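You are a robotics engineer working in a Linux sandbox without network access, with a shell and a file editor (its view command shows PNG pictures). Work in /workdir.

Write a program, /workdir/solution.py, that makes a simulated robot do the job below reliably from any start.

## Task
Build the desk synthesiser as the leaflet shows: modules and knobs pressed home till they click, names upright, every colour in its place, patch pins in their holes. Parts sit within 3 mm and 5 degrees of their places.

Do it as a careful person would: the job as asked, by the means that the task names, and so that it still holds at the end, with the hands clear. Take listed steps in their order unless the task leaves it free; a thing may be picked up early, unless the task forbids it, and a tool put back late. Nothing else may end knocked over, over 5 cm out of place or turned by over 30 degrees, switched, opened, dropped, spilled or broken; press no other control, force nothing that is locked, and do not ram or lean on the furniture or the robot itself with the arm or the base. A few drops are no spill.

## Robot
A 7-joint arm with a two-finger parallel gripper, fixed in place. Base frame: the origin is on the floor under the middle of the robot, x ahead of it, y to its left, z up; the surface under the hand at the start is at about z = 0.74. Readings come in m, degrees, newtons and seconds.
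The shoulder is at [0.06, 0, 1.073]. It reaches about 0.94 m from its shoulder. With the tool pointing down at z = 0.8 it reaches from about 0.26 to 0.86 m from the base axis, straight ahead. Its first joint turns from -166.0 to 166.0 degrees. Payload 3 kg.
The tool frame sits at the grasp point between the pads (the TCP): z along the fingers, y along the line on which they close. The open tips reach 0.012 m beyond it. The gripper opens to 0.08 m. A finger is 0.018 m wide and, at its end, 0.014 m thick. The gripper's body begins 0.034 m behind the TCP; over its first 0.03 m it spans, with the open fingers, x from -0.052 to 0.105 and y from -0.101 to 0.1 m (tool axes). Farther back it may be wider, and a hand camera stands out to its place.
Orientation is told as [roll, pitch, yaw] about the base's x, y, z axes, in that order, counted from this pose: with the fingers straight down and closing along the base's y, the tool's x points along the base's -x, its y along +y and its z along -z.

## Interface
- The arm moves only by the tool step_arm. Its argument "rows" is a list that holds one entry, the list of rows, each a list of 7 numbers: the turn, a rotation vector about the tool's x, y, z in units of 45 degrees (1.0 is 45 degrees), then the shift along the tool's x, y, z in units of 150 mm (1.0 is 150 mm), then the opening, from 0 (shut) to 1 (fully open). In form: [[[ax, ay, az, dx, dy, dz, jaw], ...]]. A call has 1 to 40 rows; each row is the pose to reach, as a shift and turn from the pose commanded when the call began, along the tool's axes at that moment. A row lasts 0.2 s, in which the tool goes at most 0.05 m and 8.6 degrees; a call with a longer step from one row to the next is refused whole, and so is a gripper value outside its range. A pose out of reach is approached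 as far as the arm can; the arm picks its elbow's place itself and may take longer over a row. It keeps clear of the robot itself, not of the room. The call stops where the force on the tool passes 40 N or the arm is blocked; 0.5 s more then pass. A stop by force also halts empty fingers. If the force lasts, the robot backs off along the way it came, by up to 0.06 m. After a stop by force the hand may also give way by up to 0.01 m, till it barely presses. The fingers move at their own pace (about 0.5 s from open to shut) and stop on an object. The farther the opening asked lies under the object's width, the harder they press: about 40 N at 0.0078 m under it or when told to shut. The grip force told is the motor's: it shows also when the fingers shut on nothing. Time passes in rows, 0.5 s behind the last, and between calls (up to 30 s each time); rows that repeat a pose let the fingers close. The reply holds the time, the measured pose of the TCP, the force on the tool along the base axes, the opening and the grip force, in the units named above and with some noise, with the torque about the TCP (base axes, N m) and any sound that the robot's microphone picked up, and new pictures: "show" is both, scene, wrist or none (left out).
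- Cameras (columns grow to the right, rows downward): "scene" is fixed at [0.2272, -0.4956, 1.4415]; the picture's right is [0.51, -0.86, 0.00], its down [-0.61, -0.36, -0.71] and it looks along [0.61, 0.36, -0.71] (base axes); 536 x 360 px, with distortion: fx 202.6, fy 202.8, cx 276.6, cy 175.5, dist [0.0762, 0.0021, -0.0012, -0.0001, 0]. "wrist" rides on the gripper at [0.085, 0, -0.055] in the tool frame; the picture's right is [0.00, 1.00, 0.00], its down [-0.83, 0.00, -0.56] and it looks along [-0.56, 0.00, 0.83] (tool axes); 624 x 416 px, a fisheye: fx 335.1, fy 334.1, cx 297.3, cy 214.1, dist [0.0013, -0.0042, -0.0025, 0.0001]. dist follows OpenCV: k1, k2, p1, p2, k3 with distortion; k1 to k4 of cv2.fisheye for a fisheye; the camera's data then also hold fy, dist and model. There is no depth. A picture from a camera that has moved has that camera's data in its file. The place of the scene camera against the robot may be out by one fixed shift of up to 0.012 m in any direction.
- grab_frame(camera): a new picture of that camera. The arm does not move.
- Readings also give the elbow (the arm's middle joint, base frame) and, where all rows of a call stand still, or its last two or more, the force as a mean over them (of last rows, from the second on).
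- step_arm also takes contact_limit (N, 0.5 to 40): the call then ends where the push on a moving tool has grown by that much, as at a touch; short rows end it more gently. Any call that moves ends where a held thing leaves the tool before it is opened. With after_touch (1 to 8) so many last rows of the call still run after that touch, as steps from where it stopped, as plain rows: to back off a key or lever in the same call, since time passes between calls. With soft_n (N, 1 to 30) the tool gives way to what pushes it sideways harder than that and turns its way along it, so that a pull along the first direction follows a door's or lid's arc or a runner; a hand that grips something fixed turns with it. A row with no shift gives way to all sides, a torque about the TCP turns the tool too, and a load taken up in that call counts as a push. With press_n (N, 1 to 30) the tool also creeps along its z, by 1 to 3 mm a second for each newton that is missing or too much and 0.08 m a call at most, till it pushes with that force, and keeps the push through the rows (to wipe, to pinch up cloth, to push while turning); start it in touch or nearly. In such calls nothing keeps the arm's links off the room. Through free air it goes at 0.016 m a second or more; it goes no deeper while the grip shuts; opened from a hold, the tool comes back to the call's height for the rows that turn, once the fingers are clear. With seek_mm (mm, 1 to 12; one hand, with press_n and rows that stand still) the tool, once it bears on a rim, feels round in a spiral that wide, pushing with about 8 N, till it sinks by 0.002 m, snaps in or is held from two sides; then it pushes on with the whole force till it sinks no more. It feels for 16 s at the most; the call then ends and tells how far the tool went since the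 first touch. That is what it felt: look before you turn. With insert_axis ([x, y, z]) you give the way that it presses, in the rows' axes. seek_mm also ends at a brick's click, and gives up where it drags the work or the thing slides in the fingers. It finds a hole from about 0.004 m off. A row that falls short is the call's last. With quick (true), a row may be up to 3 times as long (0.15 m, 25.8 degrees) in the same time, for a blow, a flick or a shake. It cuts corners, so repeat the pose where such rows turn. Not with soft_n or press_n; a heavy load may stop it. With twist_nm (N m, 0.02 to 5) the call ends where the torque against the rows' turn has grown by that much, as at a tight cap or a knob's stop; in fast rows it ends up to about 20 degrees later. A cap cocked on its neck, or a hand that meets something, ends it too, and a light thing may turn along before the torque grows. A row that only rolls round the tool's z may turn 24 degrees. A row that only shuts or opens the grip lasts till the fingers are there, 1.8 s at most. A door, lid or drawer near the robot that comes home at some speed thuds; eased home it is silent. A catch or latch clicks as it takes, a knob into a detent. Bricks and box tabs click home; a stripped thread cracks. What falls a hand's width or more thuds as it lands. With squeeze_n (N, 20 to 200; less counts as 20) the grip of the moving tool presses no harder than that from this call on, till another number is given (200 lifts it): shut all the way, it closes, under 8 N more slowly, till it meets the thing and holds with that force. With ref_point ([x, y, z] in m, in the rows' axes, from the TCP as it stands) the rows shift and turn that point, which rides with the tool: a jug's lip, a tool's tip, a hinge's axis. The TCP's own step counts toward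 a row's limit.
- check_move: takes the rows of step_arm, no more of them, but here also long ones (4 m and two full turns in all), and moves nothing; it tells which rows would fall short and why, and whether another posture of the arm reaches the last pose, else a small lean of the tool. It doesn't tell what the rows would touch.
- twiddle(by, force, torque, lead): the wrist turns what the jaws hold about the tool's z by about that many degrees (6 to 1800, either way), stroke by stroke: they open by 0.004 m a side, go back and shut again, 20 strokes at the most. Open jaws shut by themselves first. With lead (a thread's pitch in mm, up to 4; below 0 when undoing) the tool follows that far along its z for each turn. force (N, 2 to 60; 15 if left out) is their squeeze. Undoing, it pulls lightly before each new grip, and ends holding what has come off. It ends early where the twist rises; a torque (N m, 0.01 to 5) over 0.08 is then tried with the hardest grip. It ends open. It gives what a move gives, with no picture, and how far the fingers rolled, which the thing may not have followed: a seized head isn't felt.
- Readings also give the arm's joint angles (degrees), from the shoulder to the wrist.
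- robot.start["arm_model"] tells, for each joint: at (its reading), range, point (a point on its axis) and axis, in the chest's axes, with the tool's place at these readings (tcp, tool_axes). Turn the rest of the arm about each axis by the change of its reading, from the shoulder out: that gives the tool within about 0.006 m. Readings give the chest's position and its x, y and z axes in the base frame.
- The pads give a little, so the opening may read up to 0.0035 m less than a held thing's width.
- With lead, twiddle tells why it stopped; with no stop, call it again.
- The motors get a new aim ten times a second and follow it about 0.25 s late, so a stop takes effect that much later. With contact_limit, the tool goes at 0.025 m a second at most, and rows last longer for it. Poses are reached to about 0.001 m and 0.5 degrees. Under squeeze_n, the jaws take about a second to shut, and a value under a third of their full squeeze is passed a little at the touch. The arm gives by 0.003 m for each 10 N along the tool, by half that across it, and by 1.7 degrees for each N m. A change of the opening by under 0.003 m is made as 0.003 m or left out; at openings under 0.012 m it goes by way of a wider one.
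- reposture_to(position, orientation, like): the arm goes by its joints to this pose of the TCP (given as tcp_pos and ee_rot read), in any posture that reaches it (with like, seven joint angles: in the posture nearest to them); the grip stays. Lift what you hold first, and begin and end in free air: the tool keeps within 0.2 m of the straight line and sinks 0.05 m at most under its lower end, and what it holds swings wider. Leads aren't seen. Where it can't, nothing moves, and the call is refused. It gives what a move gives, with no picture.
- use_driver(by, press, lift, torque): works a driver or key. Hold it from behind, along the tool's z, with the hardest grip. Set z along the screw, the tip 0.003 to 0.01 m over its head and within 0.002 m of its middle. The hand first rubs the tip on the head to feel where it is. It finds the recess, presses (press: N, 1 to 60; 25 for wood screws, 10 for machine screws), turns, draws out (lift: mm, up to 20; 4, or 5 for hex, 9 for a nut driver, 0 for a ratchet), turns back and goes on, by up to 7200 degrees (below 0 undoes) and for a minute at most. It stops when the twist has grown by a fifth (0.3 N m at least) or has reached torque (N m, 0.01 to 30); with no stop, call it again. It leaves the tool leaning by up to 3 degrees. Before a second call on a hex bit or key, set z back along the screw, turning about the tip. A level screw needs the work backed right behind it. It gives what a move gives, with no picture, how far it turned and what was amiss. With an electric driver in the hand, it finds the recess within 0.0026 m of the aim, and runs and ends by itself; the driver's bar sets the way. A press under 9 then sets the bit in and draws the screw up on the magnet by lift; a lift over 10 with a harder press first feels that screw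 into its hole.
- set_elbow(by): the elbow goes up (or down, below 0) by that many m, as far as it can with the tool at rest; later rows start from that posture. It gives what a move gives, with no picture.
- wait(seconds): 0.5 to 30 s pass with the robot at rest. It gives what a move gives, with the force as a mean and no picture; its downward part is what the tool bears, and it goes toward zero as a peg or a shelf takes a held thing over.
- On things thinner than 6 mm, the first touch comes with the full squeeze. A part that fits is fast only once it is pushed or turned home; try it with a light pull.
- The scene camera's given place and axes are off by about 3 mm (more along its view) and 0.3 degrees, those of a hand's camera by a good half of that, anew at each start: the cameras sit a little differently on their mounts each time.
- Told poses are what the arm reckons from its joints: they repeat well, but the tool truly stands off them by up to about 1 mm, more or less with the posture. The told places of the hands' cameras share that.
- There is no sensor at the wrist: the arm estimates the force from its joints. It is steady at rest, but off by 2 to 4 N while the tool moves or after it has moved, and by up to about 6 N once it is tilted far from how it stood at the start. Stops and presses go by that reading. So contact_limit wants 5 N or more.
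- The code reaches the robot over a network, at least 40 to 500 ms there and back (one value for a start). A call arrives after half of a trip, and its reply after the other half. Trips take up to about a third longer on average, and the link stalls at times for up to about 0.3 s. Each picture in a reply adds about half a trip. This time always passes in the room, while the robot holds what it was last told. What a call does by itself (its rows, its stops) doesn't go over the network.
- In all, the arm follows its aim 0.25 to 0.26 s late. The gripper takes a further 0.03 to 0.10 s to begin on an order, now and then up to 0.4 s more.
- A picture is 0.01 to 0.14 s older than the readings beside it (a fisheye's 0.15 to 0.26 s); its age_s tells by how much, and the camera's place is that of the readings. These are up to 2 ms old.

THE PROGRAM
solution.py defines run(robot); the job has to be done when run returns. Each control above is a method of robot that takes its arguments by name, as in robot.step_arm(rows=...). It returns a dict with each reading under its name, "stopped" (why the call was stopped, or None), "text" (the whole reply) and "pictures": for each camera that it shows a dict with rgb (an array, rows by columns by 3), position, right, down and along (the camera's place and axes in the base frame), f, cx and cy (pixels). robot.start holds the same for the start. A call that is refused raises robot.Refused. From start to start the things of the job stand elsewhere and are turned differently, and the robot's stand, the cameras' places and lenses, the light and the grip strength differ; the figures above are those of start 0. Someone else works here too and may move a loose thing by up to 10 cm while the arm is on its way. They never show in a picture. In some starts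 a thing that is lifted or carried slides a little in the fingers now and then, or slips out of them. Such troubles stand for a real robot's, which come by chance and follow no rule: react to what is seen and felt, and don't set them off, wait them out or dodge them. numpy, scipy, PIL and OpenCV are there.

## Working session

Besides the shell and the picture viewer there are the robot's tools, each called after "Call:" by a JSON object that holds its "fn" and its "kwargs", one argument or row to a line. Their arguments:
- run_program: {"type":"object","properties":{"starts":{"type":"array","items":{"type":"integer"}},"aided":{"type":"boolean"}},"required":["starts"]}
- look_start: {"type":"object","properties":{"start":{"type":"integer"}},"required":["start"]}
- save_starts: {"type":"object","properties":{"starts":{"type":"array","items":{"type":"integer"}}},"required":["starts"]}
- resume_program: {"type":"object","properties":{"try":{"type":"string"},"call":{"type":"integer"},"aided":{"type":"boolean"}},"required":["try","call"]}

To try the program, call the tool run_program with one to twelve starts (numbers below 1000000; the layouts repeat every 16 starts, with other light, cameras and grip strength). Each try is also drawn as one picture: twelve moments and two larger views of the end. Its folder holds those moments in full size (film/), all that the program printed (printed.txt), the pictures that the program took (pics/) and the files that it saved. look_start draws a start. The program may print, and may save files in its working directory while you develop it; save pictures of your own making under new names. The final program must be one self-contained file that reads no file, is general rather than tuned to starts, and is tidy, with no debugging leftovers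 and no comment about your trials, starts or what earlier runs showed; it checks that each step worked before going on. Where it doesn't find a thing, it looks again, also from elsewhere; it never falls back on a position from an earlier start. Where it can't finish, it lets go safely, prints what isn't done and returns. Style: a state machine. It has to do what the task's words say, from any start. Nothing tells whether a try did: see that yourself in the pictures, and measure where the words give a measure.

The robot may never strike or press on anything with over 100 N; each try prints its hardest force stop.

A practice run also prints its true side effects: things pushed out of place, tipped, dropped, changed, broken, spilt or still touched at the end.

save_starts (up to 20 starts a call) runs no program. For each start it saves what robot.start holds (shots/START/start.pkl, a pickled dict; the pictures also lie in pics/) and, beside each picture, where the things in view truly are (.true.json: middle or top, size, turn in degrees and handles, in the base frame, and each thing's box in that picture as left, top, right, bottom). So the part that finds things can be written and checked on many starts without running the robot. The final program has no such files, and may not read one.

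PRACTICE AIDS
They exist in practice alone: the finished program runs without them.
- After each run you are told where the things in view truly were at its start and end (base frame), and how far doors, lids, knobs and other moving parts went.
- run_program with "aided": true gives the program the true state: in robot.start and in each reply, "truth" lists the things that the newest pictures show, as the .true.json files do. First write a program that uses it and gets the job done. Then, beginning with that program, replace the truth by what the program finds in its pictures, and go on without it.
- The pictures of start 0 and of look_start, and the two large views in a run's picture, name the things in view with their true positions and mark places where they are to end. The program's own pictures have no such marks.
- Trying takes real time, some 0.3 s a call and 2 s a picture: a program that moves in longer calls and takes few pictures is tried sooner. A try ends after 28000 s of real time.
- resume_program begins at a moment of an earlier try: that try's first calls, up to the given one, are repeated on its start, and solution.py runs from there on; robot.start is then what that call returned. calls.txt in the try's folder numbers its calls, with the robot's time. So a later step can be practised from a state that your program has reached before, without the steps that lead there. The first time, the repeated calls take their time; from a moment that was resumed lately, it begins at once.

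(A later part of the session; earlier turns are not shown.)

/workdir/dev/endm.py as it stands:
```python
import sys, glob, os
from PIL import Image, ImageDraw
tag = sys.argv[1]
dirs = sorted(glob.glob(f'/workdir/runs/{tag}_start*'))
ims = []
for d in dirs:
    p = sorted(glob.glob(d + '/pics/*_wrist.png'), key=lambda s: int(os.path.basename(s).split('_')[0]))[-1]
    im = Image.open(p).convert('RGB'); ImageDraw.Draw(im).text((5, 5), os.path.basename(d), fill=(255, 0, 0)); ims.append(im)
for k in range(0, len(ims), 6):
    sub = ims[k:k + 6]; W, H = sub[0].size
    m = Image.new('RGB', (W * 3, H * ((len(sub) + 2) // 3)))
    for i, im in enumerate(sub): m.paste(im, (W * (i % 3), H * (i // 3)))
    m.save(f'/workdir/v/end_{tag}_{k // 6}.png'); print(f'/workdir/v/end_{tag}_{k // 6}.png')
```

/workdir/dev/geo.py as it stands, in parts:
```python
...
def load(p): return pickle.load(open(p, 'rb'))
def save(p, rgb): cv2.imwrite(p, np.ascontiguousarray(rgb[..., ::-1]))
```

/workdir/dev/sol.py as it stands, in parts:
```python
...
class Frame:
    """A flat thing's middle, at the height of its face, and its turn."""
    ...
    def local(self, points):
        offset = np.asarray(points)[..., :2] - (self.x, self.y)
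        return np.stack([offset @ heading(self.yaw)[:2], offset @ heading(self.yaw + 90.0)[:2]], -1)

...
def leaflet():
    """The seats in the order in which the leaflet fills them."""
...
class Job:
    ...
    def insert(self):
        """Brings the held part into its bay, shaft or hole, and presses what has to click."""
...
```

Call:
{"fn": "run_program", "kwargs": {
  "starts": [190,191,192,193,194,195,196,197,198,199,200,201]
}}

```text
start 190: the program ran to its end; ended at 978 s after 408 calls; force stops 1, the hardest at 40 N; side effects: none; picture: runs/041_start190/film.png
truly, at the start (base frame, m): synthesiser case middle [0.531, 0.344, 0.762], turned -132.0 degrees; patch pin middle [0.8, 0.3, 0.746], turned 130.0 degrees; patch pin middle [0.844, -0.016, 0.746], turned 71.0 degrees; patch pin middle [0.885, 0.03, 0.746], turned -59.0 degrees; patch pin middle [0.721, 0.267, 0.746], turned 178.0 degrees; patch pin middle [0.805, -0.028, 0.746], turned 150.0 degrees; patch pin middle [0.832, 0.277, 0.746], turned -99.0 degrees; oscillator module middle [0.409, 0.609, 0.769], turned -35.0 degrees; filter module middle [0.383, 0.443, 0.769], turned -35.0 degrees; envelope module middle [0.348, 0.652, 0.769], turned -35.0 degrees; echo module middle [0.31, 0.495, 0.769], turned -50.0 degrees; output module middle [0.47, 0.565, 0.769], turned -35.0 degrees; round knob middle [0.674, 0.121, 0.748], turned -153.0 degrees; round knob middle [0.739, 0.053, 0.754], turned 45.0 degrees; round knob middle [0.724, -0.036, 0.754], turned 144.0 degrees; round knob middle [0.601, 0.085, 0.748], turned 11.0 degrees
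truly, at the end (base frame, m): synthesiser case middle [0.531, 0.344, 0.762], turned -133.0 degrees; patch pin middle [0.488, 0.264, 0.783], turned -161.0 degrees; patch pin middle [0.442, 0.246, 0.783], turned 165.0 degrees; patch pin middle [0.394, 0.26, 0.783], turned 171.0 degrees; patch pin middle [0.441, 0.278, 0.783], turned -147.0 degrees; patch pin middle [0.443, 0.215, 0.783], turned 7.0 degrees; patch pin middle [0.44, 0.309, 0.783], turned 67.0 degrees; oscillator module middle [0.627, 0.449, 0.777], turned -133.0 degrees; filter module middle [0.596, 0.415, 0.777], turned -133.0 degrees; envelope module middle [0.565, 0.381, 0.777], turned -132.0 degrees; echo module middle [0.534, 0.347, 0.777], turned -133.0 degrees; output module middle [0.503, 0.313, 0.777], turned -132.0 degrees; round knob middle [0.528, 0.29, 0.793], turned -151.0 degrees; round knob middle [0.571, 0.438, 0.793], turned 48.0 degrees; round knob middle [0.559, 0.324, 0.793], turned 178.0 degrees; round knob middle [0.59, 0.358, 0.793], turned 19.0 degrees

start 191: the program ran to its end; ended at 1036 s after 379 calls; force stops 0; side effects: none; picture: runs/041_start191/film.png
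truly, at the start (base frame, m): synthesiser case middle [0.64, -0.135, 0.762], turned -90.0 degrees; patch pin middle [0.743, -0.24, 0.746], turned -33.0 degrees; patch pin middle [0.626, -0.513, 0.754], turned -165.0 degrees; patch pin middle [0.648, -0.437, 0.752], turned 162.0 degrees; patch pin middle [0.751, -0.31, 0.746], turned -127.0 degrees; patch pin middle [0.774, -0.498, 0.756], turned 97.0 degrees; patch pin middle [0.831, -0.32, 0.746], turned 36.0 degrees; oscillator module middle [0.69, 0.195, 0.769], turned -90.0 degrees; filter module middle [0.54, 0.12, 0.769], turned -90.0 degrees; envelope module middle [0.69, 0.27, 0.769], turned -90.0 degrees; echo module middle [0.54, 0.27, 0.769], turned -90.0 degrees; output module middle [0.69, 0.12, 0.769], turned -90.0 degrees; round knob middle [0.574, -0.373, 0.754], turned -132.0 degrees; round knob middle [0.56, -0.435, 0.754], turned 0.0 degrees; round knob middle [0.503, -0.456, 0.754], turned -80.0 degrees; round knob middle [0.459, -0.301, 0.748], turned 29.0 degrees
truly, at the end (base frame, m): synthesiser case middle [0.64, -0.135, 0.762], turned -90.0 degrees; patch pin middle [0.662, -0.223, 0.783], turned 179.0 degrees; patch pin middle [0.64, -0.267, 0.783], turned 164.0 degrees; patch pin middle [0.618, -0.245, 0.783], turned 88.0 degrees; patch pin middle [0.596, -0.289, 0.783], turned -180.0 degrees; patch pin middle [0.596, -0.223, 0.783], turned -121.0 degrees; patch pin middle [0.662, -0.289, 0.783], turned 160.0 degrees; oscillator module middle [0.639, 0.007, 0.777], turned -90.0 degrees; filter module middle [0.639, -0.039, 0.777], turned -90.0 degrees; envelope module middle [0.639, -0.085, 0.777], turned -90.0 degrees; echo module middle [0.64, -0.131, 0.777], turned -90.0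 degrees; output module middle [0.64, -0.177, 0.777], turned -90.0 degrees; round knob middle [0.673, 0.007, 0.793], turned -132.0 degrees; round knob middle [0.673, -0.085, 0.793], turned 0.0 degrees; round knob middle [0.674, -0.131, 0.793], turned -74.0 degrees; round knob middle [0.605, -0.039, 0.793], turned 22.0 degrees

start 192: the program ran to its end; ended at 967 s after 384 calls; force stops 0; side effects: none; picture: runs/041_start192/film.png
truly, at the start (base frame, m): synthesiser case middle [0.468, 0.357, 0.762], turned -142.0 degrees; patch pin middle [0.766, 0.283, 0.746], turned 30.0 degrees; patch pin middle [0.868, 0.085, 0.746], turned -34.0 degrees; patch pin middle [0.859, 0.167, 0.746], turned -140.0 degrees; patch pin middle [0.861, 0.208, 0.746], turned 16.0 degrees; oscillator module middle [0.324, 0.59, 0.769], turned -48.0 degrees; filter module middle [0.264, 0.434, 0.769], turned -48.0 degrees; envelope module middle [0.274, 0.646, 0.769], turned -48.0 degrees; echo module middle [0.163, 0.544, 0.769], turned -48.0 degrees; output module middle [0.375, 0.535, 0.769], turned -48.0 degrees; round knob middle [0.624, 0.224, 0.748], turned 118.0 degrees; round knob middle [0.668, 0.053, 0.754], turned 45.0 degrees; round knob middle [0.616, 0.001, 0.754], turned -123.0 degrees; round knob middle [0.507, 0.128, 0.748], turned 110.0 degrees; round knob middle [0.669, -0.079, 0.748], turned -90.0 degrees; round knob middle [0.57, 0.147, 0.748], turned -35.0 degrees
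truly, at the end (base frame, m): synthesiser case middle [0.468, 0.357, 0.762], turned -142.0 degrees; patch pin middle [0.412, 0.286, 0.783], turned -158.0 degrees; patch pin middle [0.364, 0.276, 0.783], turned -156.0 degrees; patch pin middle [0.368, 0.308, 0.783], turned 111.0 degrees; patch pin middle [0.32, 0.298, 0.783], turned 52.0 degrees; patch pin middle [0.361, 0.246, 0.783], turned 22.0 degrees; patch pin middle [0.372, 0.339, 0.783], turned -36.0 degrees; oscillator module middle [0.581, 0.444, 0.777], turned -142.0 degrees; filter module middle [0.544, 0.416, 0.777], turned -142.0 degrees; envelope module middle [0.508, 0.388, 0.777], turned -142.0 degrees; echo module middle [0.472, 0.36, 0.777], turned -142.0 degrees; output module middle [0.435, 0.332, 0.777], turned -142.0 degrees; round knob middle [0.456, 0.305, 0.793], turned 108.0 degrees; round knob middle [0.56, 0.471, 0.793], turned 37.0 degrees; round knob middle [0.492, 0.333, 0.793], turned -126.0 degrees; round knob middle [0.529, 0.361, 0.793], turned 105.0 degrees
truly, parts that move: kitchen scale tare button slides from 0 (shut) to 2 (open) mm: -0 at the start, -0 to -0 on the way, -0 at the end; heated propagator warmth selector turns from 0 (shut) to 150 (open) degrees: 0 at the start, 0 to 0 on the way, 0 at the end

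start 193: the program ran to its end; ended at 1160 s after 431 calls; force stops 0; side effects: none; picture: runs/041_start193/film.png
truly, at the start (base frame, m): synthesiser case middle [0.517, 0.484, 0.762], turned -46.0 degrees; patch pin middle [0.723, 0.426, 0.746], turned 12.0 degrees; patch pin middle [0.739, 0.213, 0.752], turned 153.0 degrees; patch pin middle [0.767, 0.192, 0.752], turned 75.0 degrees; patch pin middle [0.775, 0.451, 0.746], turned -92.0 degrees; patch pin middle [0.649, 0.106, 0.754], turned 173.0 degrees; patch pin middle [0.691, 0.336, 0.752], turned 147.0 degrees; oscillator module middle [0.315, 0.732, 0.769], turned -45.0 degrees; filter module middle [0.262, 0.573, 0.769], turned -45.0 degrees; envelope module middle [0.262, 0.785, 0.769], turned -45.0 degrees; echo module middle [0.196, 0.631, 0.769], turned -13.0 degrees; output module middle [0.368, 0.679, 0.769], turned -45.0 degrees; round knob middle [0.528, 0.235, 0.748], turned -7.0 degrees; round knob middle [0.662, 0.17, 0.754], turned 102.0 degrees; round knob middle [0.882, 0.276, 0.748], turned 149.0 degrees; round knob middle [0.544, 0.301, 0.748], turned -81.0 degrees
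truly, at the end (base frame, m): synthesiser case middle [0.517, 0.484, 0.762], turned -46.0 degrees; patch pin middle [0.594, 0.436, 0.783], turned -166.0 degrees; patch pin middle [0.608, 0.389, 0.783], turned 120.0 degrees; patch pin middle [0.577, 0.39, 0.783], turned 103.0 degrees; patch pin middle [0.592, 0.343, 0.783], turned 177.0 degrees; patch pin middle [0.639, 0.389, 0.783], turned -151.0 degrees; patch pin middle [0.546, 0.39, 0.783], turned 134.0 degrees; oscillator module middle [0.418, 0.586, 0.777], turned -46.0 degrees; filter module middle [0.45, 0.553, 0.777], turned -46.0 degrees; envelope module middle [0.482, 0.52, 0.777], turned -46.0 degrees; echo module middle [0.514, 0.487, 0.777], turned -46.0 degrees; output module middle [0.546, 0.454, 0.777], turned -46.0 degrees; round knob middle [0.442, 0.609, 0.793], turned -8.0 degrees; round knob middle [0.393, 0.562, 0.793], turned 105.0 degrees; round knob middle [0.538, 0.51, 0.793], turned -126.0 degrees; round knob middle [0.506, 0.543, 0.793], turned -92.0 degrees

start 194: the program ran to its end; ended at 1076 s after 388 calls; force stops 0; side effects: none; picture: runs/041_start194/film.png
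truly, at the start (base frame, m): synthesiser case middle [0.44, 0.305, 0.762], turned -122.0 degrees; patch pin middle [0.745, 0.259, 0.746], turned 27.0 degrees; patch pin middle [0.805, 0.057, 0.746], turned 130.0 degrees; patch pin middle [0.761, -0.039, 0.746], turned 85.0 degrees; patch pin middle [0.761, 0.196, 0.746], turned -73.0 degrees; patch pin middle [0.817, 0.1, 0.753], turned 67.0 degrees; patch pin middle [0.695, 0.194, 0.755], turned 150.0 degrees; oscillator module middle [0.301, 0.565, 0.769], turned -48.0 degrees; filter module middle [0.241, 0.408, 0.769], turned -48.0 degrees; envelope module middle [0.25, 0.62, 0.769], turned -48.0 degrees; echo module middle [0.177, 0.49, 0.769], turned -167.0 degrees; output module middle [0.351, 0.509, 0.769], turned -48.0 degrees; round knob middle [0.556, 0.041, 0.754], turned -174.0 degrees; round knob middle [0.587, -0.075, 0.748], turned -27.0 degrees; round knob middle [0.644, -0.073, 0.754], turned 97.0 degrees; round knob middle [0.66, 0.111, 0.754], turned 165.0 degrees
truly, at the end (base frame, m): synthesiser case middle [0.439, 0.305, 0.762], turned -122.0 degrees; patch pin middle [0.411, 0.218, 0.783], turned 179.0 degrees; patch pin middle [0.369, 0.193, 0.783], turned -153.0 degrees; patch pin middle [0.32, 0.198, 0.783], turned -167.0 degrees; patch pin middle [0.362, 0.224, 0.783], turned 162.0 degrees; patch pin middle [0.376, 0.162, 0.783], turned -137.0 degrees; patch pin middle [0.356, 0.253, 0.783], turned -103.0 degrees; oscillator module middle [0.515, 0.425, 0.777], turned -122.0 degrees; filter module middle [0.491, 0.386, 0.777], turned -122.0 degrees; envelope module middle [0.466, 0.347, 0.777], turned -122.0 degrees; echo module middle [0.442, 0.308, 0.777], turned -122.0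 degrees; output module middle [0.417, 0.269, 0.777], turned -122.0 degrees; round knob middle [0.446, 0.251, 0.793], turned -176.0 degrees; round knob middle [0.495, 0.329, 0.793], turned 17.0 degrees; round knob middle [0.437, 0.365, 0.793], turned 124.0 degrees; round knob middle [0.462, 0.404, 0.793], turned 130.0 degrees

start 195: the program ran to its end; ended at 917 s after 377 calls; force stops 2, the hardest at 40 N; side effects: none; picture: runs/041_start195/film.png
truly, at the start (base frame, m): synthesiser case middle [0.504, 0.364, 0.762], turned 134.0 degrees; patch pin middle [0.757, 0.251, 0.754], turned 139.0 degrees; patch pin middle [0.785, 0.073, 0.746], turned 160.0 degrees; patch pin middle [0.711, 0.07, 0.752], turned -62.0 degrees; patch pin middle [0.743, 0.306, 0.746], turned 36.0 degrees; patch pin middle [0.785, 0.17, 0.764], turned -45.0 degrees; patch pin middle [0.823, 0.252, 0.746], turned 1.0 degrees; oscillator module middle [0.279, 0.626, 0.769], turned -45.0 degrees; filter module middle [0.226, 0.467, 0.769], turned -45.0 degrees; envelope module middle [0.226, 0.679, 0.769], turned -45.0 degrees; echo module middle [0.158, 0.547, 0.769], turned 82.0 degrees; output module middle [0.332, 0.573, 0.769], turned -45.0 degrees; round knob middle [0.505, 0.19, 0.748], turned -142.0 degrees; round knob middle [0.842, 0.176, 0.748], turned 98.0 degrees; round knob middle [0.62, -0.001, 0.754], turned 57.0 degrees; round knob middle [0.545, 0.174, 0.748], turned -112.0 degrees
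truly, at the end (base frame, m): synthesiser case middle [0.503, 0.364, 0.762], turned 133.0 degrees; patch pin middle [0.412, 0.46, 0.783], turned 111.0 degrees; patch pin middle [0.426, 0.412, 0.783], turned -17.0 degrees; patch pin middle [0.429, 0.506, 0.783], turned 89.0 degrees; patch pin middle [0.443, 0.458, 0.783], turned -97.0 degrees; patch pin middle [0.381, 0.461, 0.783], turned 58.0 degrees; patch pin middle [0.474, 0.458, 0.783], turned -91.0 degrees; oscillator module middle [0.6, 0.261, 0.777], turned 133.0 degrees; filter module middle [0.568, 0.294, 0.777], turned 133.0 degrees; envelope module middle [0.537, 0.328, 0.777], turned 133.0 degrees; echo module middle [0.505, 0.361, 0.777], turned 134.0 degrees; output module middle [0.474, 0.394, 0.777], turned 133.0 degrees; round knob middle [0.449, 0.371, 0.793], turned -145.0 degrees; round knob middle [0.593, 0.317, 0.793], turned 90.0 degrees; round knob middle [0.481, 0.337, 0.793], turned 54.0 degrees; round knob middle [0.512, 0.304, 0.793], turned -114.0 degrees

start 196: the program ran to its end; ended at 935 s after 391 calls; force stops 0; side effects: none; picture: runs/041_start196/film.png
truly, at the start (base frame, m): synthesiser case middle [0.494, 0.369, 0.762], turned -44.0 degrees; patch pin middle [0.718, 0.281, 0.752], turned 135.0 degrees; patch pin middle [0.73, 0.173, 0.752], turned 57.0 degrees; patch pin middle [0.707, 0.445, 0.746], turned 37.0 degrees; patch pin middle [0.733, 0.327, 0.756], turned -146.0 degrees; oscillator module middle [0.315, 0.661, 0.769], turned -45.0 degrees; filter module middle [0.262, 0.502, 0.769], turned -45.0 degrees; envelope module middle [0.262, 0.714, 0.769], turned -45.0 degrees; echo module middle [0.161, 0.571, 0.769], turned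 14.0 degrees; output module middle [0.368, 0.608, 0.769], turned -45.0 degrees; round knob middle [0.646, 0.204, 0.754], turned -10.0 degrees; round knob middle [0.668, 0.124, 0.754], turned 45.0 degrees; round knob middle [0.672, 0.069, 0.754], turned 88.0 degrees; round knob middle [0.504, 0.182, 0.748], turned 170.0 degrees; round knob middle [0.633, 0.088, 0.754], turned 45.0 degrees; round knob middle [0.753, 0.107, 0.754], turned 51.0 degrees
truly, at the end (base frame, m): synthesiser case middle [0.494, 0.369, 0.762], turned -44.0 degrees; patch pin middle [0.59, 0.277, 0.783], turned -119.0 degrees; patch pin middle [0.572, 0.324, 0.783], turned -150.0 degrees; patch pin middle [0.559, 0.277, 0.783], turned 166.0 degrees; patch pin middle [0.576, 0.23, 0.783], turned -147.0 degrees; patch pin middle [0.528, 0.276, 0.783], turned 36.0 degrees; patch pin middle [0.621, 0.278, 0.783], turned 1.0 degrees; oscillator module middle [0.391, 0.466, 0.777], turned -44.0 degrees; filter module middle [0.425, 0.435, 0.777], turned -44.0 degrees; envelope module middle [0.458, 0.403, 0.777], turned -44.0 degrees; echo module middle [0.491, 0.371, 0.777], turned -43.0 degrees; output module middle [0.525, 0.34, 0.777], turned -43.0 degrees; round knob middle [0.415, 0.491, 0.793], turned -11.0 degrees; round knob middle [0.368, 0.442, 0.793], turned 46.0 degrees; round knob middle [0.515, 0.396, 0.793], turned 104.0 degrees; round knob middle [0.481, 0.428, 0.793], turned 169.0 degrees

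start 197: the program ran to its end; ended at 1329 s after 444 calls; force stops 1, the hardest at 40 N; side effects: none; picture: runs/041_start197/film.png
truly, at the start (base frame, m): synthesiser case middle [0.481, 0.347, 0.762], turned 69.0 degrees; patch pin middle [0.734, 0.297, 0.746], turned -174.0 degrees; patch pin middle [0.855, 0.085, 0.746], turned 135.0 degrees; patch pin middle [0.81, 0.052, 0.746], turned -18.0 degrees; patch pin middle [0.703, 0.261, 0.746], turned 84.0 degrees; patch pin middle [0.696, -0.002, 0.752], turned -20.0 degrees; oscillator module middle [0.32, 0.597, 0.769], turned -43.0 degrees; filter module middle [0.273, 0.436, 0.769], turned -43.0 degrees; envelope module middle [0.265, 0.648, 0.769], turned -43.0 degrees; echo module middle [0.186, 0.507, 0.769], turned -46.0 degrees; output module middle [0.375, 0.546, 0.769], turned -43.0 degrees; round knob middle [0.501, 0.085, 0.748], turned -30.0 degrees; round knob middle [0.654, 0.059, 0.754], turned 155.0 degrees; round knob middle [0.703, -0.099, 0.748], turned -123.0 degrees; round knob middle [0.59, 0.18, 0.748], turned -27.0 degrees; round knob middle [0.691, 0.021, 0.754], turned 118.0 degrees
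truly, at the end (base frame, m): synthesiser case middle [0.48, 0.346, 0.762], turned 69.0 degrees; patch pin middle [0.492, 0.436, 0.783], turned 19.0 degrees; patch pin middle [0.529, 0.468, 0.783], turned -149.0 degrees; patch pin middle [0.578, 0.472, 0.783], turned 173.0 degrees; patch pin middle [0.541, 0.439, 0.783], turned -92.0 degrees; patch pin middle [0.553, 0.412, 0.783], turned 6.0 degrees; patch pin middle [0.517, 0.496, 0.783], turned 85.0 degrees; oscillator module middle [0.428, 0.213, 0.777], turned 69.0 degrees; filter module middle [0.445, 0.256, 0.777], turned 68.0 degrees; envelope module middle [0.462, 0.299, 0.777], turned 69.0 degrees; echo module middle [0.479, 0.342, 0.777], turned 68.0 degrees; output module middle [0.496, 0.385, 0.777], turned 69.0 degrees; round knob middle [0.397, 0.226, 0.793], turned -31.0 degrees; round knob middle [0.477, 0.244, 0.793], turned 152.0 degrees; round knob middle [0.447, 0.354, 0.793], turned -129.0 degrees; round knob middle [0.43, 0.311, 0.793], turned -29.0 degrees
truly, parts that move: kitchen scale tare button slides from 0 (shut) to 2 (open) mm: -0 at the start, -0 to -0 on the way, -0 at the end; heated propagator warmth selector turns from 0 (shut) to 150 (open) degrees: 0 at the start, 0 to 0 on the way, 0 at the end

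start 198: the program ran to its end; ended at 1011 s after 408 calls; force stops 0; side effects: none; picture: runs/041_start198/film.png
truly, at the start (base frame, m): synthesiser case middle [0.443, 0.308, 0.762], turned -46.0 degrees; patch pin middle [0.722, 0.238, 0.746], turned -109.0 degrees; patch pin middle [0.785, 0.06, 0.746], turned -3.0 degrees; patch pin middle [0.719, 0.04, 0.746], turned 166.0 degrees; patch pin middle [0.673, 0.239, 0.754], turned 70.0 degrees; patch pin middle [0.799, 0.19, 0.746], turned 10.0 degrees; patch pin middle [0.625, 0.3, 0.746], turned -161.0 degrees; oscillator module middle [0.264, 0.606, 0.769], turned -45.0 degrees; filter module middle [0.211, 0.447, 0.769], turned -45.0 degrees; envelope module middle [0.211, 0.659, 0.769], turned -45.0 degrees; echo module middle [0.118, 0.541, 0.77], turned -100.0 degrees; output module middle [0.317, 0.553, 0.769], turned -45.0 degrees; round knob middle [0.616, 0.1, 0.754], turned -168.0 degrees; round knob middle [0.598, 0.053, 0.754], turned 45.0 degrees; round knob middle [0.527, -0.016, 0.748], turned 57.0 degrees; round knob middle [0.447, 0.096, 0.748], turned -146.0 degrees
truly, at the end (base frame, m): synthesiser case middle [0.442, 0.307, 0.762], turned -45.0 degrees; patch pin middle [0.535, 0.213, 0.783], turned 178.0 degrees; patch pin middle [0.52, 0.26, 0.783], turned -135.0 degrees; patch pin middle [0.519, 0.166, 0.783], turned 121.0 degrees; patch pin middle [0.504, 0.214, 0.783], turned 137.0 degrees; patch pin middle [0.566, 0.213, 0.783], turned -68.0 degrees; patch pin middle [0.473, 0.213, 0.783], turned 59.0 degrees; oscillator module middle [0.343, 0.408, 0.777], turned -45.0 degrees; filter module middle [0.375, 0.375, 0.777], turned -45.0 degrees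; envelope module middle [0.407, 0.342, 0.777], turned -45.0 degrees; echo module middle [0.44, 0.31, 0.777], turned -45.0 degrees; output module middle [0.472, 0.277, 0.777], turned -45.0 degrees; round knob middle [0.367, 0.432, 0.793], turned -165.0 degrees; round knob middle [0.318, 0.384, 0.793], turned 45.0 degrees; round knob middle [0.399, 0.399, 0.793], turned 59.0 degrees; round knob middle [0.351, 0.351, 0.793], turned -147.0 degrees
truly, parts that move: kitchen scale tare button slides from 0 (shut) to 2 (open) mm: -0 at the start, -0 to -0 on the way, -0 at the end

start 199: the program ran to its end; ended at 973 s after 394 calls; force stops 4, the hardest at 40 N; side effects: none; picture: runs/041_start199/film.png
truly, at the start (base frame, m): synthesiser case middle [0.309, 0.431, 0.762], turned 51.0 degrees; patch pin middle [0.581, 0.285, 0.752], turned 135.0 degrees; patch pin middle [0.66, 0.068, 0.746], turned 122.0 degrees; patch pin middle [0.658, 0.141, 0.756], turned 151.0 degrees; patch pin middle [0.546, 0.396, 0.746], turned -8.0 degrees; patch pin middle [0.679, 0.205, 0.764], turned -45.0 degrees; patch pin middle [0.506, 0.367, 0.746], turned 136.0 degrees; oscillator module middle [0.202, 0.7, 0.769], turned -44.0 degrees; filter module middle [0.151, 0.54, 0.769], turned -44.0 degrees; envelope module middle [0.148, 0.752, 0.769], turned -44.0 degrees; echo module middle [0.042, 0.622, 0.769], turned -41.0 degrees; output module middle [0.256, 0.647, 0.769], turned -44.0 degrees; round knob middle [0.446, 0.098, 0.754], turned 29.0 degrees; round knob middle [0.532, 0.036, 0.754], turned 163.0 degrees; round knob middle [0.732, 0.17, 0.748], turned 37.0 degrees; round knob middle [0.451, 0.219, 0.748], turned -6.0 degrees
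truly, at the end (base frame, m): synthesiser case middle [0.308, 0.43, 0.762], turned 51.0 degrees; patch pin middle [0.391, 0.532, 0.783], turned -112.0 degrees; patch pin middle [0.346, 0.512, 0.783], turned -24.0 degrees; patch pin middle [0.394, 0.502, 0.783], turned 167.0 degrees; patch pin middle [0.439, 0.522, 0.783], turned -97.0 degrees; patch pin middle [0.398, 0.47, 0.783], turned 6.0 degrees; patch pin middle [0.387, 0.564, 0.783], turned 51.0 degrees; oscillator module middle [0.219, 0.319, 0.777], turned 51.0 degrees; filter module middle [0.248, 0.355, 0.777], turned 51.0 degrees; envelope module middle [0.277, 0.391, 0.777], turned 51.0 degrees; echo module middle [0.305, 0.427, 0.777], turned 51.0 degrees; output module middle [0.334, 0.463, 0.777], turned 51.0 degrees; round knob middle [0.192, 0.34, 0.793], turned 32.0 degrees; round knob middle [0.246, 0.298, 0.793], turned 170.0 degrees; round knob middle [0.221, 0.376, 0.793], turned -56.0 degrees; round knob middle [0.25, 0.412, 0.793], turned -6.0 degrees

start 200: the program ran to its end; ended at 886 s after 354 calls; force stops 1, the hardest at 40 N; side effects: none; picture: runs/041_start200/film.png
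truly, at the start (base frame, m): synthesiser case middle [0.481, 0.405, 0.762], turned -102.0 degrees; patch pin middle [0.752, 0.343, 0.746], turned 115.0 degrees; patch pin middle [0.732, 0.147, 0.752], turned -94.0 degrees; patch pin middle [0.699, 0.351, 0.746], turned -28.0 degrees; patch pin middle [0.82, 0.205, 0.764], turned -45.0 degrees; patch pin middle [0.737, 0.386, 0.746], turned -63.0 degrees; oscillator module middle [0.335, 0.683, 0.769], turned -46.0 degrees; filter module middle [0.28, 0.525, 0.769], turned -46.0 degrees; envelope module middle [0.283, 0.737, 0.769], turned -46.0 degrees; echo module middle [0.175, 0.632, 0.769], turned -46.0 degrees; output module middle [0.387, 0.629, 0.769], turned -46.0 degrees; round knob middle [0.663, 0.174, 0.754], turned 69.0 degrees; round knob middle [0.689, 0.119, 0.754], turned 99.0 degrees; round knob middle [0.651, 0.0, 0.748], turned 97.0 degrees; round knob middle [0.633, 0.159, 0.754], turned 45.0 degrees; round knob middle [0.633, 0.088, 0.754], turned 45.0 degrees
truly, at the end (base frame, m): synthesiser case middle [0.481, 0.405, 0.762], turned -102.0 degrees; patch pin middle [0.484, 0.314, 0.783], turned -124.0 degrees; patch pin middle [0.453, 0.275, 0.783], turned 178.0 degrees; patch pin middle [0.436, 0.301, 0.783], turned -149.0 degrees; patch pin middle [0.405, 0.263, 0.783], turned -112.0 degrees; patch pin middle [0.419, 0.327, 0.783], turned 18.0 degrees; patch pin middle [0.47, 0.249, 0.783], turned 170.0 degrees; oscillator module middle [0.511, 0.543, 0.777], turned -102.0 degrees; filter module middle [0.501, 0.498, 0.777], turned -102.0 degrees; envelope module middle [0.491, 0.453, 0.777], turned -102.0 degrees; echo module middle [0.482, 0.408, 0.777], turned -102.0 degrees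; output module middle [0.472, 0.363, 0.777], turned -102.0 degrees; round knob middle [0.544, 0.536, 0.793], turned 73.0 degrees; round knob middle [0.468, 0.506, 0.793], turned 109.0 degrees; round knob middle [0.458, 0.461, 0.793], turned 122.0 degrees; round knob middle [0.477, 0.551, 0.793], turned 48.0 degrees

start 201: the program ran to its end; ended at 968 s after 369 calls; force stops 1, the hardest at 40 N; side effects: none; picture: runs/041_start201/film.png
truly, at the start (base frame, m): synthesiser case middle [0.685, -0.069, 0.762], turned 8.0 degrees; patch pin middle [0.836, -0.379, 0.746], turned -9.0 degrees; patch pin middle [0.725, -0.385, 0.764], turned -90.0 degrees; patch pin middle [0.665, -0.454, 0.746], turned -87.0 degrees; patch pin middle [0.86, -0.269, 0.746], turned -92.0 degrees; patch pin middle [0.655, -0.318, 0.752], turned -172.0 degrees; patch pin middle [0.8, -0.332, 0.752], turned -6.0 degrees; oscillator module middle [0.74, 0.295, 0.769], turned -90.0 degrees; filter module middle [0.653, 0.094, 0.763], turned 124.0 degrees; envelope module middle [0.74, 0.37, 0.769], turned -90.0 degrees; echo module middle [0.585, 0.346, 0.769], turned -88.0 degrees; output module middle [0.74, 0.22, 0.769], turned -90.0 degrees; round knob middle [0.61, -0.204, 0.748], turned 7.0 degrees; round knob middle [0.627, -0.355, 0.754], turned -171.0 degrees; round knob middle [0.56, -0.385, 0.754], turned 0.0 degrees; round knob middle [0.535, -0.203, 0.748], turned -7.0 degrees
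truly, at the end (base frame, m): synthesiser case middle [0.685, -0.069, 0.762], turned 7.0 degrees; patch pin middle [0.77, -0.036, 0.783], turned -98.0 degrees; patch pin middle [0.816, -0.052, 0.783], turned -83.0 degrees; patch pin middle [0.844, -0.092, 0.783], turned 122.0 degrees; patch pin middle [0.797, -0.076, 0.783], turned -173.0 degrees; patch pin middle [0.778, -0.101, 0.783], turned 151.0 degrees; patch pin middle [0.834, -0.026, 0.783], turned 22.0 degrees; oscillator module middle [0.544, -0.087, 0.777], turned 8.0 degrees; filter module middle [0.59, -0.081, 0.777], turned 7.0 degrees; envelope module middle [0.635, -0.075, 0.777], turned 7.0 degrees; echo module middle [0.681, -0.069, 0.777], turned 7.0 degrees; output module middle [0.727, -0.063, 0.777], turned 7.0 degrees; round knob middle [0.685, -0.103, 0.793], turned 13.0 degrees; round knob middle [0.549, -0.121, 0.793], turned 158.0 degrees; round knob middle [0.64, -0.109, 0.793], turned -38.0 degrees; round knob middle [0.594, -0.115, 0.793], turned 1.0 degrees
```

```bash
cd /workdir; python3 dev/endm.py 041; cmp solution.py dev/final_041.py && echo same; ls runs/041_start190; for d in runs/041_start*; do echo "$d: $(wc -c < $d/printed.txt) bytes printed"; done; sed -n 30,50p runs/041_start199/calls.txt | cut -c1-260; cat dev/stops.sh
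```

```text
/workdir/v/end_041_0.png
/workdir/v/end_041_1.png
same
calls.txt
film
film.png
pics
printed.txt
solution.py
runs/041_start190: 0 bytes printed
runs/041_start191: 0 bytes printed
runs/041_start192: 0 bytes printed
runs/041_start193: 0 bytes printed
runs/041_start194: 0 bytes printed
runs/041_start195: 0 bytes printed
runs/041_start196: 0 bytes printed
runs/041_start197: 0 bytes printed
runs/041_start198: 0 bytes printed
runs/041_start199: 0 bytes printed
runs/041_start200: 0 bytes printed
runs/041_start201: 0 bytes printed
30 72.2 s step_arm
31 75.1 s step_arm
32 76.4 s set_elbow
33 77.2 s step_arm
34 81.0 s step_arm
35 82.2 s set_elbow
36 83.0 s step_arm
37 87.2 s step_arm
38 118.1 s step_arm
39 120.0 s step_arm
40 121.9 s step_arm
41 124.0 s step_arm
42 125.9 s step_arm
43 128.0 s step_arm
44 139.7 s step_arm
45 142.7 s step_arm
46 144.9 s step_arm
47 146.6 s step_arm
48 153.3 s step_arm
49 155.0 s step_arm
50 156.4 s step_arm
#!/bin/sh
# stops.sh BATCH: force stops, stops while travelling, and sounds other than snaps
for d in /workdir/runs/$1_*; do awk -v d=$(basename $d) '/^[a-z_]+ \[/{s=$0} /passed its limit|blocked|Hindered|REFUSED/{print d, s, substr($0,5,95)} /heard/{if($0!~/heard: snap *$/ && $0!~/heard: snap \|/){match($0,/heard: [^|]*/); print d, s, $1, substr($0,RSTART,40)}}' $d/log.txt; done
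```

View /workdir/v/end_041_0.png

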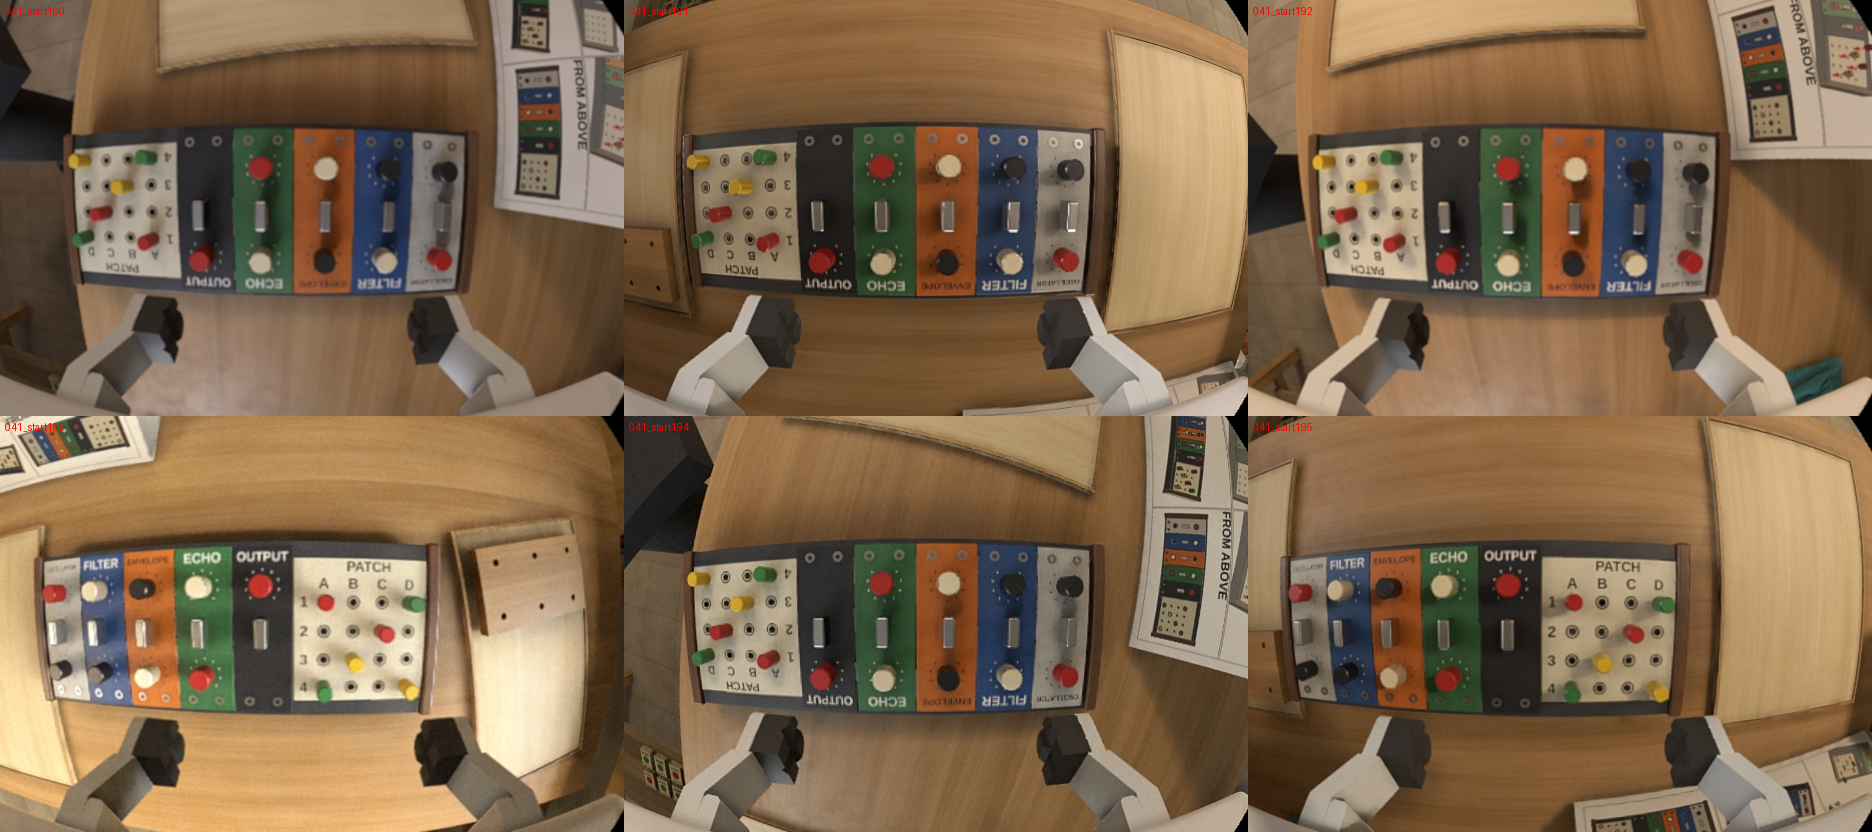

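View /workdir/v/end_041_1.png

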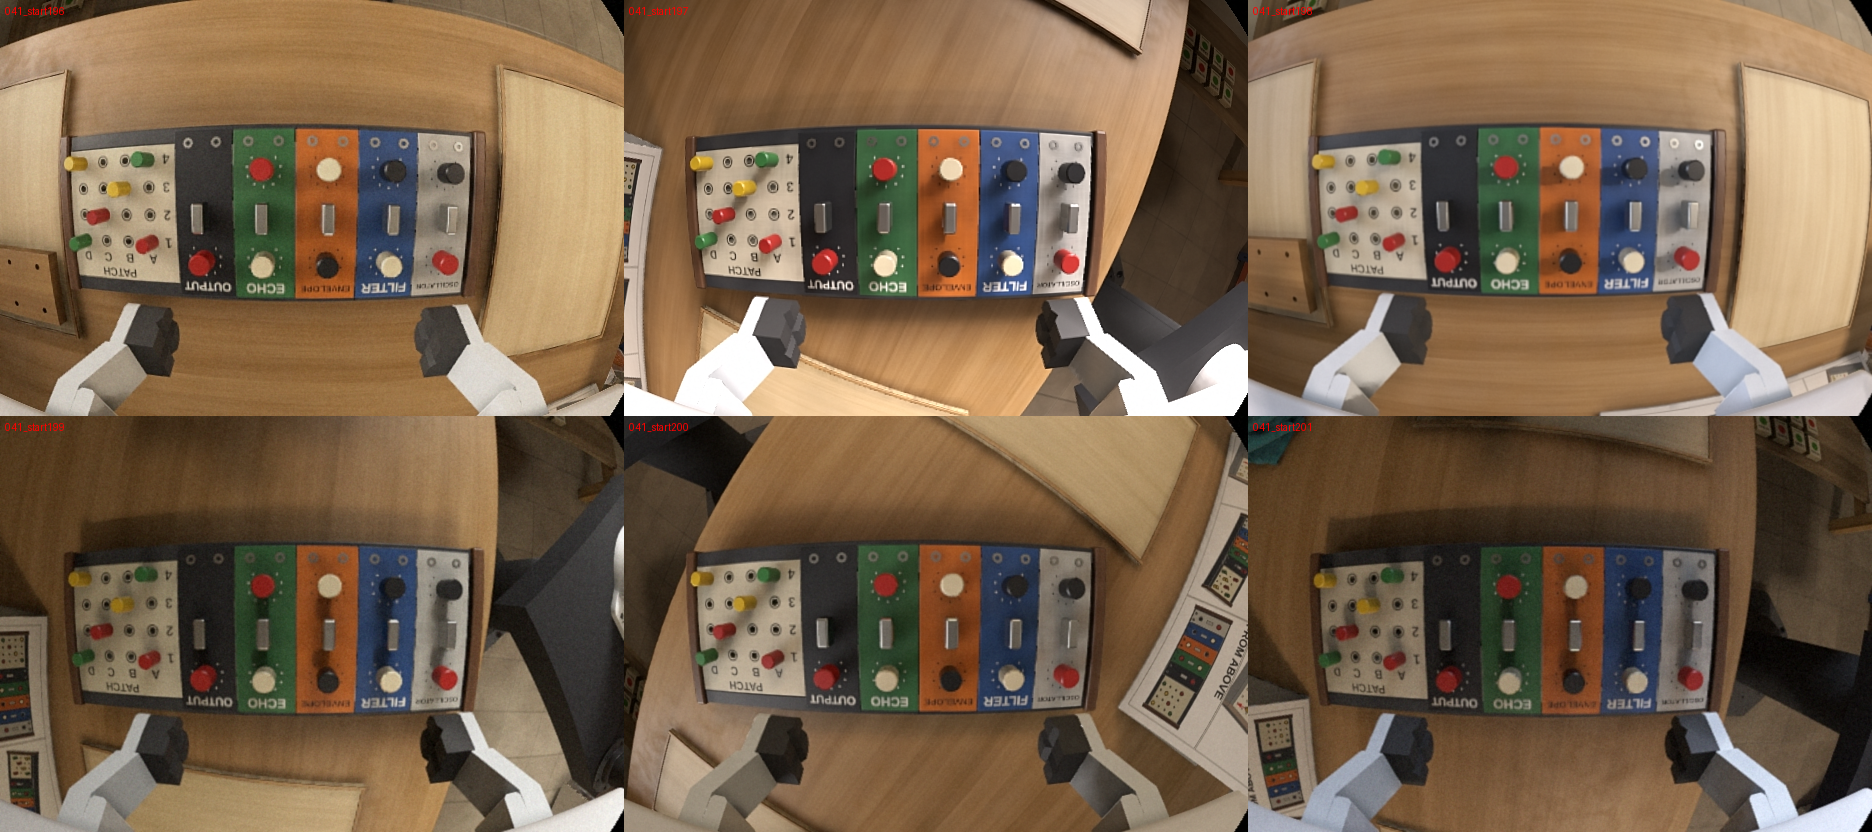

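```bash
cd /workdir; ls runs/041_start190/pics | head -8; cat runs/041_start190/pics/$(ls runs/041_start190/pics | grep json | tail -1); echo; sed -n '/^class Eyes/,/def follow_tray/p' src/48_hand.py | head -90
```

```text
000_scene.json
000_scene.png
000_wrist.json
000_wrist.png
001_wrist.json
001_wrist.png
002_wrist.json
002_wrist.png
{"position": [0.5281, 0.3856, 1.0289], "right": [0.6724, 0.7402, -0.0001], "down": [0.7342, -0.667, 0.1262], "along": [0.0934, -0.0849, -0.992], "f": 335.1, "cx": 297.3, "cy": 214.1, "fy": 334.1, "dist": [0.0013, -0.0042, -0.0025, 0.0001], "model": "fisheye", "age_s": 0.225}
class Eyes:
    """Takes pictures with the hand camera and keeps the room's list of loose parts."""

    def __init__(self, pilot):
        self.pilot, self.arm, self.room, self.kinematics = pilot, pilot.arm, pilot.room, pilot.kinematics
        self.mount = np.zeros(6)
        self.white = None

    def adjust(self, views):
        for view in views:
            view.correct(self.mount)
            if self.white is not None:
                view.balance(self.white)
        return views

    def picture_from(self, pose, tidy=True):
        """A picture from this pose; with tidy, an elbow that has sagged is lifted first."""
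        self.arm.opening = FULL_OPENING
        self.pilot.travel(pose, show='wrist')
        if tidy and self.arm.elbow_sags():
            self.arm.lift_elbow()
            self.arm.rest(show='wrist')
        return self.adjust([View(self.arm.reply['pictures']['wrist'], self.arm.width)])[0]

    def look(self, target, distance, sides=(0.0,), yaws=None, tilt=27.0):
        """Pictures of the target, stepping aside by these lengths; yaws come in order of liking."""
        kinematics, planner = self.kinematics, Planner(self.kinematics, self.room)
        if yaws is None:
            yaws = self.arm.pose.yaw + np.arange(0.0, 360.0, 30.0)
            yaws = yaws[np.argsort(np.abs(kinematics.roll(target, yaws) - math.degrees(self.arm.joints[6])))]
        yaw, side = lattice(yaws, sides).T
        axes = tool_axes(yaw, tilt)
        for back in np.arange(0.0, 0.3, 0.05):
            places = sighting(target - back * heading(kinematics.azimuth(target)), yaw, tilt, distance)
            places += side[:, None] * axes[:, :, 1]
            lowest = planner.relief.lowest(places, axes, FULL_OPENING, FULL_OPENING, 0.02)
            rise = np.maximum(0, lowest + 0.03 - places[:, 2])
            places[:, 2] += rise
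            worth = (planner.comfort(places, axes) - 15 * rise).reshape(len(yaws), -1).min(1)
            if np.isfinite(worth).any():
                first = len(sides) * (worth - 0.04 * np.arange(len(yaws))).argmax()
                return [self.picture_from(Pose(places[first + k], yaw[first], tilt), k == 0) for k in range(len(sides))]
        raise Hindered('there is no place to look from')

    def look_at_case(self, sides=(0.0,)):
        """Pictures of the whole case, from which its pose is brought up to date."""
        case = self.room.case
        views = self.look(case.at(0.02, 0.0), 0.25, sides, case.yaw + BROADSIDE)
        fitted = fit_case(views, case, 0.005)
        if fitted is None:
            modules = sum(seat.kind == 'module' for seat in self.room.fitted)
            _, rough = search(views, lambda step: draw_case(step, modules), PATCH_PANEL)[0]
            fitted = fit_case(views, rough, 0.009)
        if fitted is not None:
            self.room.case = fit_case(views, fitted, 0.002) or fitted
        return views if fitted else None

    def follow_tray(self, views):
```

```bash
cd /workdir; cat > dev/meas.py <<'EOF'
import numpy as np, sys
sys.path.insert(0, '/workdir/dev')
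import sol
D = {
190: ('531 344 -133', '488 264 442 246 394 260 441 278 443 215 440 309', '627 449 -133 596 415 -133 565 381 -132 534 347 -133 503 313 -132', '528 290 571 438 559 324 590 358'),
191: ('640 -135 -90', '662 -223 640 -267 618 -245 596 -289 596 -223 662 -289', '639 7 -90 639 -39 -90 639 -85 -90 640 -131 -90 640 -177 -90', '673 7 673 -85 674 -131 605 -39'),
192: ('468 357 -142', '412 286 364 276 368 308 320 298 361 246 372 339', '581 444 -142 544 416 -142 508 388 -142 472 360 -142 435 332 -142', '456 305 560 471 492 333 529 361'),
193: ('517 484 -46', '594 436 608 389 577 390 592 343 639 389 546 390', '418 586 -46 450 553 -46 482 520 -46 514 487 -46 546 454 -46', '442 609 393 562 538 510 506 543'),
194: ('439 305 -122', '411 218 369 193 320 198 362 224 376 162 356 253', '515 425 -122 491 386 -122 466 347 -122 442 308 -122 417 269 -122', '446 251 495 329 437 365 462 404'),
195: ('503 364 133', '412 460 426 412 429 506 443 458 381 461 474 458', '600 261 133 568 294 133 537 328 133 505 361 134 474 394 133', '449 371 593 317 481 337 512 304'),
196: ('494 369 -44', '590 277 572 324 559 277 576 230 528 276 621 278', '391 466 -44 425 435 -44 458 403 -44 491 371 -43 525 340 -43', '415 491 368 442 515 396 481 428'),
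197: ('480 346 69', '492 436 529 468 578 472 541 439 553 412 517 496', '428 213 69 445 256 68 462 299 69 479 342 68 496 385 69', '397 226 477 244 447 354 430 311'),
198: ('442 307 -45', '535 213 520 260 519 166 504 214 566 213 473 213', '343 408 -45 375 375 -45 407 342 -45 440 310 -45 472 277 -45', '367 432 318 384 399 399 351 351'),
199: ('308 430 51', '391 532 346 512 394 502 439 522 398 470 387 564', '219 319 51 248 355 51 277 391 51 305 427 51 334 463 51', '192 340 246 298 221 376 250 412'),
200: ('481 405 -102', '484 314 453 275 436 301 405 263 419 327 470 249', '511 543 -102 501 498 -102 491 453 -102 482 408 -102 472 363 -102', '544 536 468 506 458 461 477 551'),
201: ('685 -69 7', '770 -36 816 -52 844 -92 797 -76 778 -101 834 -26', '544 -87 8 590 -81 7 635 -75 7 681 -69 7 727 -63 7', '685 -103 549 -121 640 -109 594 -115'),
}
seats = sol.leaflet()
def check(D):
  for s, (c, p, m, k) in D.items():
    c, p, m, k = [np.array(t.split(), float) for t in (c, p, m, k)]
    m = m.reshape(-1, 3); best = None
    for dy in np.arange(-.5, .51, .1):
        f = sol.Frame(c[0] / 1e3, c[1] / 1e3, 0, c[2] + dy); e = []
        for kind, pts in (('pin', p.reshape(-1, 2)), ('knob', k.reshape(-1, 2))):
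            S = np.array([(t.x, t.y) for t in seats if t.kind == kind])
            e += list(np.linalg.norm(f.local(pts / 1e3)[:, None] - S, axis=-1).min(1))
        e += list(np.linalg.norm(f.local(m[:, :2] / 1e3) - np.c_[sol.BAYS, np.zeros(5)], axis=-1))
        e = np.array(e) * 1e3
        if best is None or (e ** 2).sum() < (best ** 2).sum(): best = e
    print(s, 'worst %.1f mm' % best.max(), 'worst module turn %.0f deg' % np.abs(m[:, 2] - c[2]).max())
if __name__ == '__main__': check(D)
EOF
python3 dev/meas.py
```

```text
190 worst 1.3 mm worst module turn 1 deg
191 worst 1.1 mm worst module turn 0 deg
192 worst 1.6 mm worst module turn 0 deg
193 worst 1.5 mm worst module turn 0 deg
194 worst 1.3 mm worst module turn 0 deg
195 worst 1.3 mm worst module turn 1 deg
196 worst 1.5 mm worst module turn 1 deg
197 worst 1.8 mm worst module turn 1 deg
198 worst 1.4 mm worst module turn 0 deg
199 worst 1.8 mm worst module turn 0 deg
200 worst 2.0 mm worst module turn 0 deg
201 worst 1.5 mm worst module turn 1 deg
```

```bash
cd /workdir; cat > dev/wide.py <<'EOF'
import sys, glob, os, json, numpy as np
for d in sorted(glob.glob(f'/workdir/runs/{sys.argv[1]}_start*')):
    js = sorted(glob.glob(d + '/pics/*_wrist.json'), key=lambda s: int(os.path.basename(s).split('_')[0]))
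    C = [json.load(open(j)) for j in js]; out = []
    for i in range(len(C) - 1):
        a, b = C[i], C[i + 1]; dv = np.array(b['position']) - a['position']
        if np.dot(a['along'], b['along']) > .9995 and abs(dv @ np.array(a['right']) - .135) < .004 and abs(np.linalg.norm(dv[:2]) - .135) < .004:
            out.append(int(os.path.basename(js[i]).split('_')[0]))
    print(os.path.basename(d), len(js), 'pictures; wide pairs at', out)
EOF
python3 dev/wide.py 041; ls runs/041_start190/pics | tail -3
```

```text
041_start190 115 pictures; wide pairs at []
041_start191 112 pictures; wide pairs at [213]
041_start192 108 pictures; wide pairs at []
041_start193 128 pictures; wide pairs at []
041_start194 112 pictures; wide pairs at []
041_start195 117 pictures; wide pairs at [233]
041_start196 114 pictures; wide pairs at [248]
041_start197 133 pictures; wide pairs at [146, 269, 272, 276]
041_start198 119 pictures; wide pairs at [84]
041_start199 121 pictures; wide pairs at [425]
041_start200 105 pictures; wide pairs at []
041_start201 110 pictures; wide pairs at []
451_wrist.png
452_wrist.json
452_wrist.png
```

```bash
cd /workdir; cat > dev/widem.py <<'EOF'
import sys, glob, os
from PIL import Image, ImageDraw
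tag = sys.argv[1]; items = [tuple(map(int, a.split(':'))) for a in sys.argv[2:]]
ims = []
for s, n in items:
    ps = sorted(glob.glob(f'/workdir/runs/{tag}_start{s}/pics/*_wrist.png'), key=lambda s: int(os.path.basename(s).split('_')[0]))
    i = [int(os.path.basename(p).split('_')[0]) for p in ps].index(n)
    for j in (i - 1, i, i + 2):
        im = Image.open(ps[j]).convert('RGB').resize((468, 312)); ImageDraw.Draw(im).text((5, 5), f'{s} {os.path.basename(ps[j])}', fill=(255, 0, 0)); ims.append(im)
m = Image.new('RGB', (468 * 3, 312 * len(items)))
for i, im in enumerate(ims): m.paste(im, (468 * (i % 3), 312 * (i // 3)))
m.save('/workdir/v/wide.png')
EOF
python3 dev/widem.py 041 191:213 195:233 196:248 && cp v/wide.png v/wide_a.png; python3 dev/widem.py 041 197:146 197:269 198:84 199:425 && cp v/wide.png v/wide_b.png
```

```text
(no output)
```

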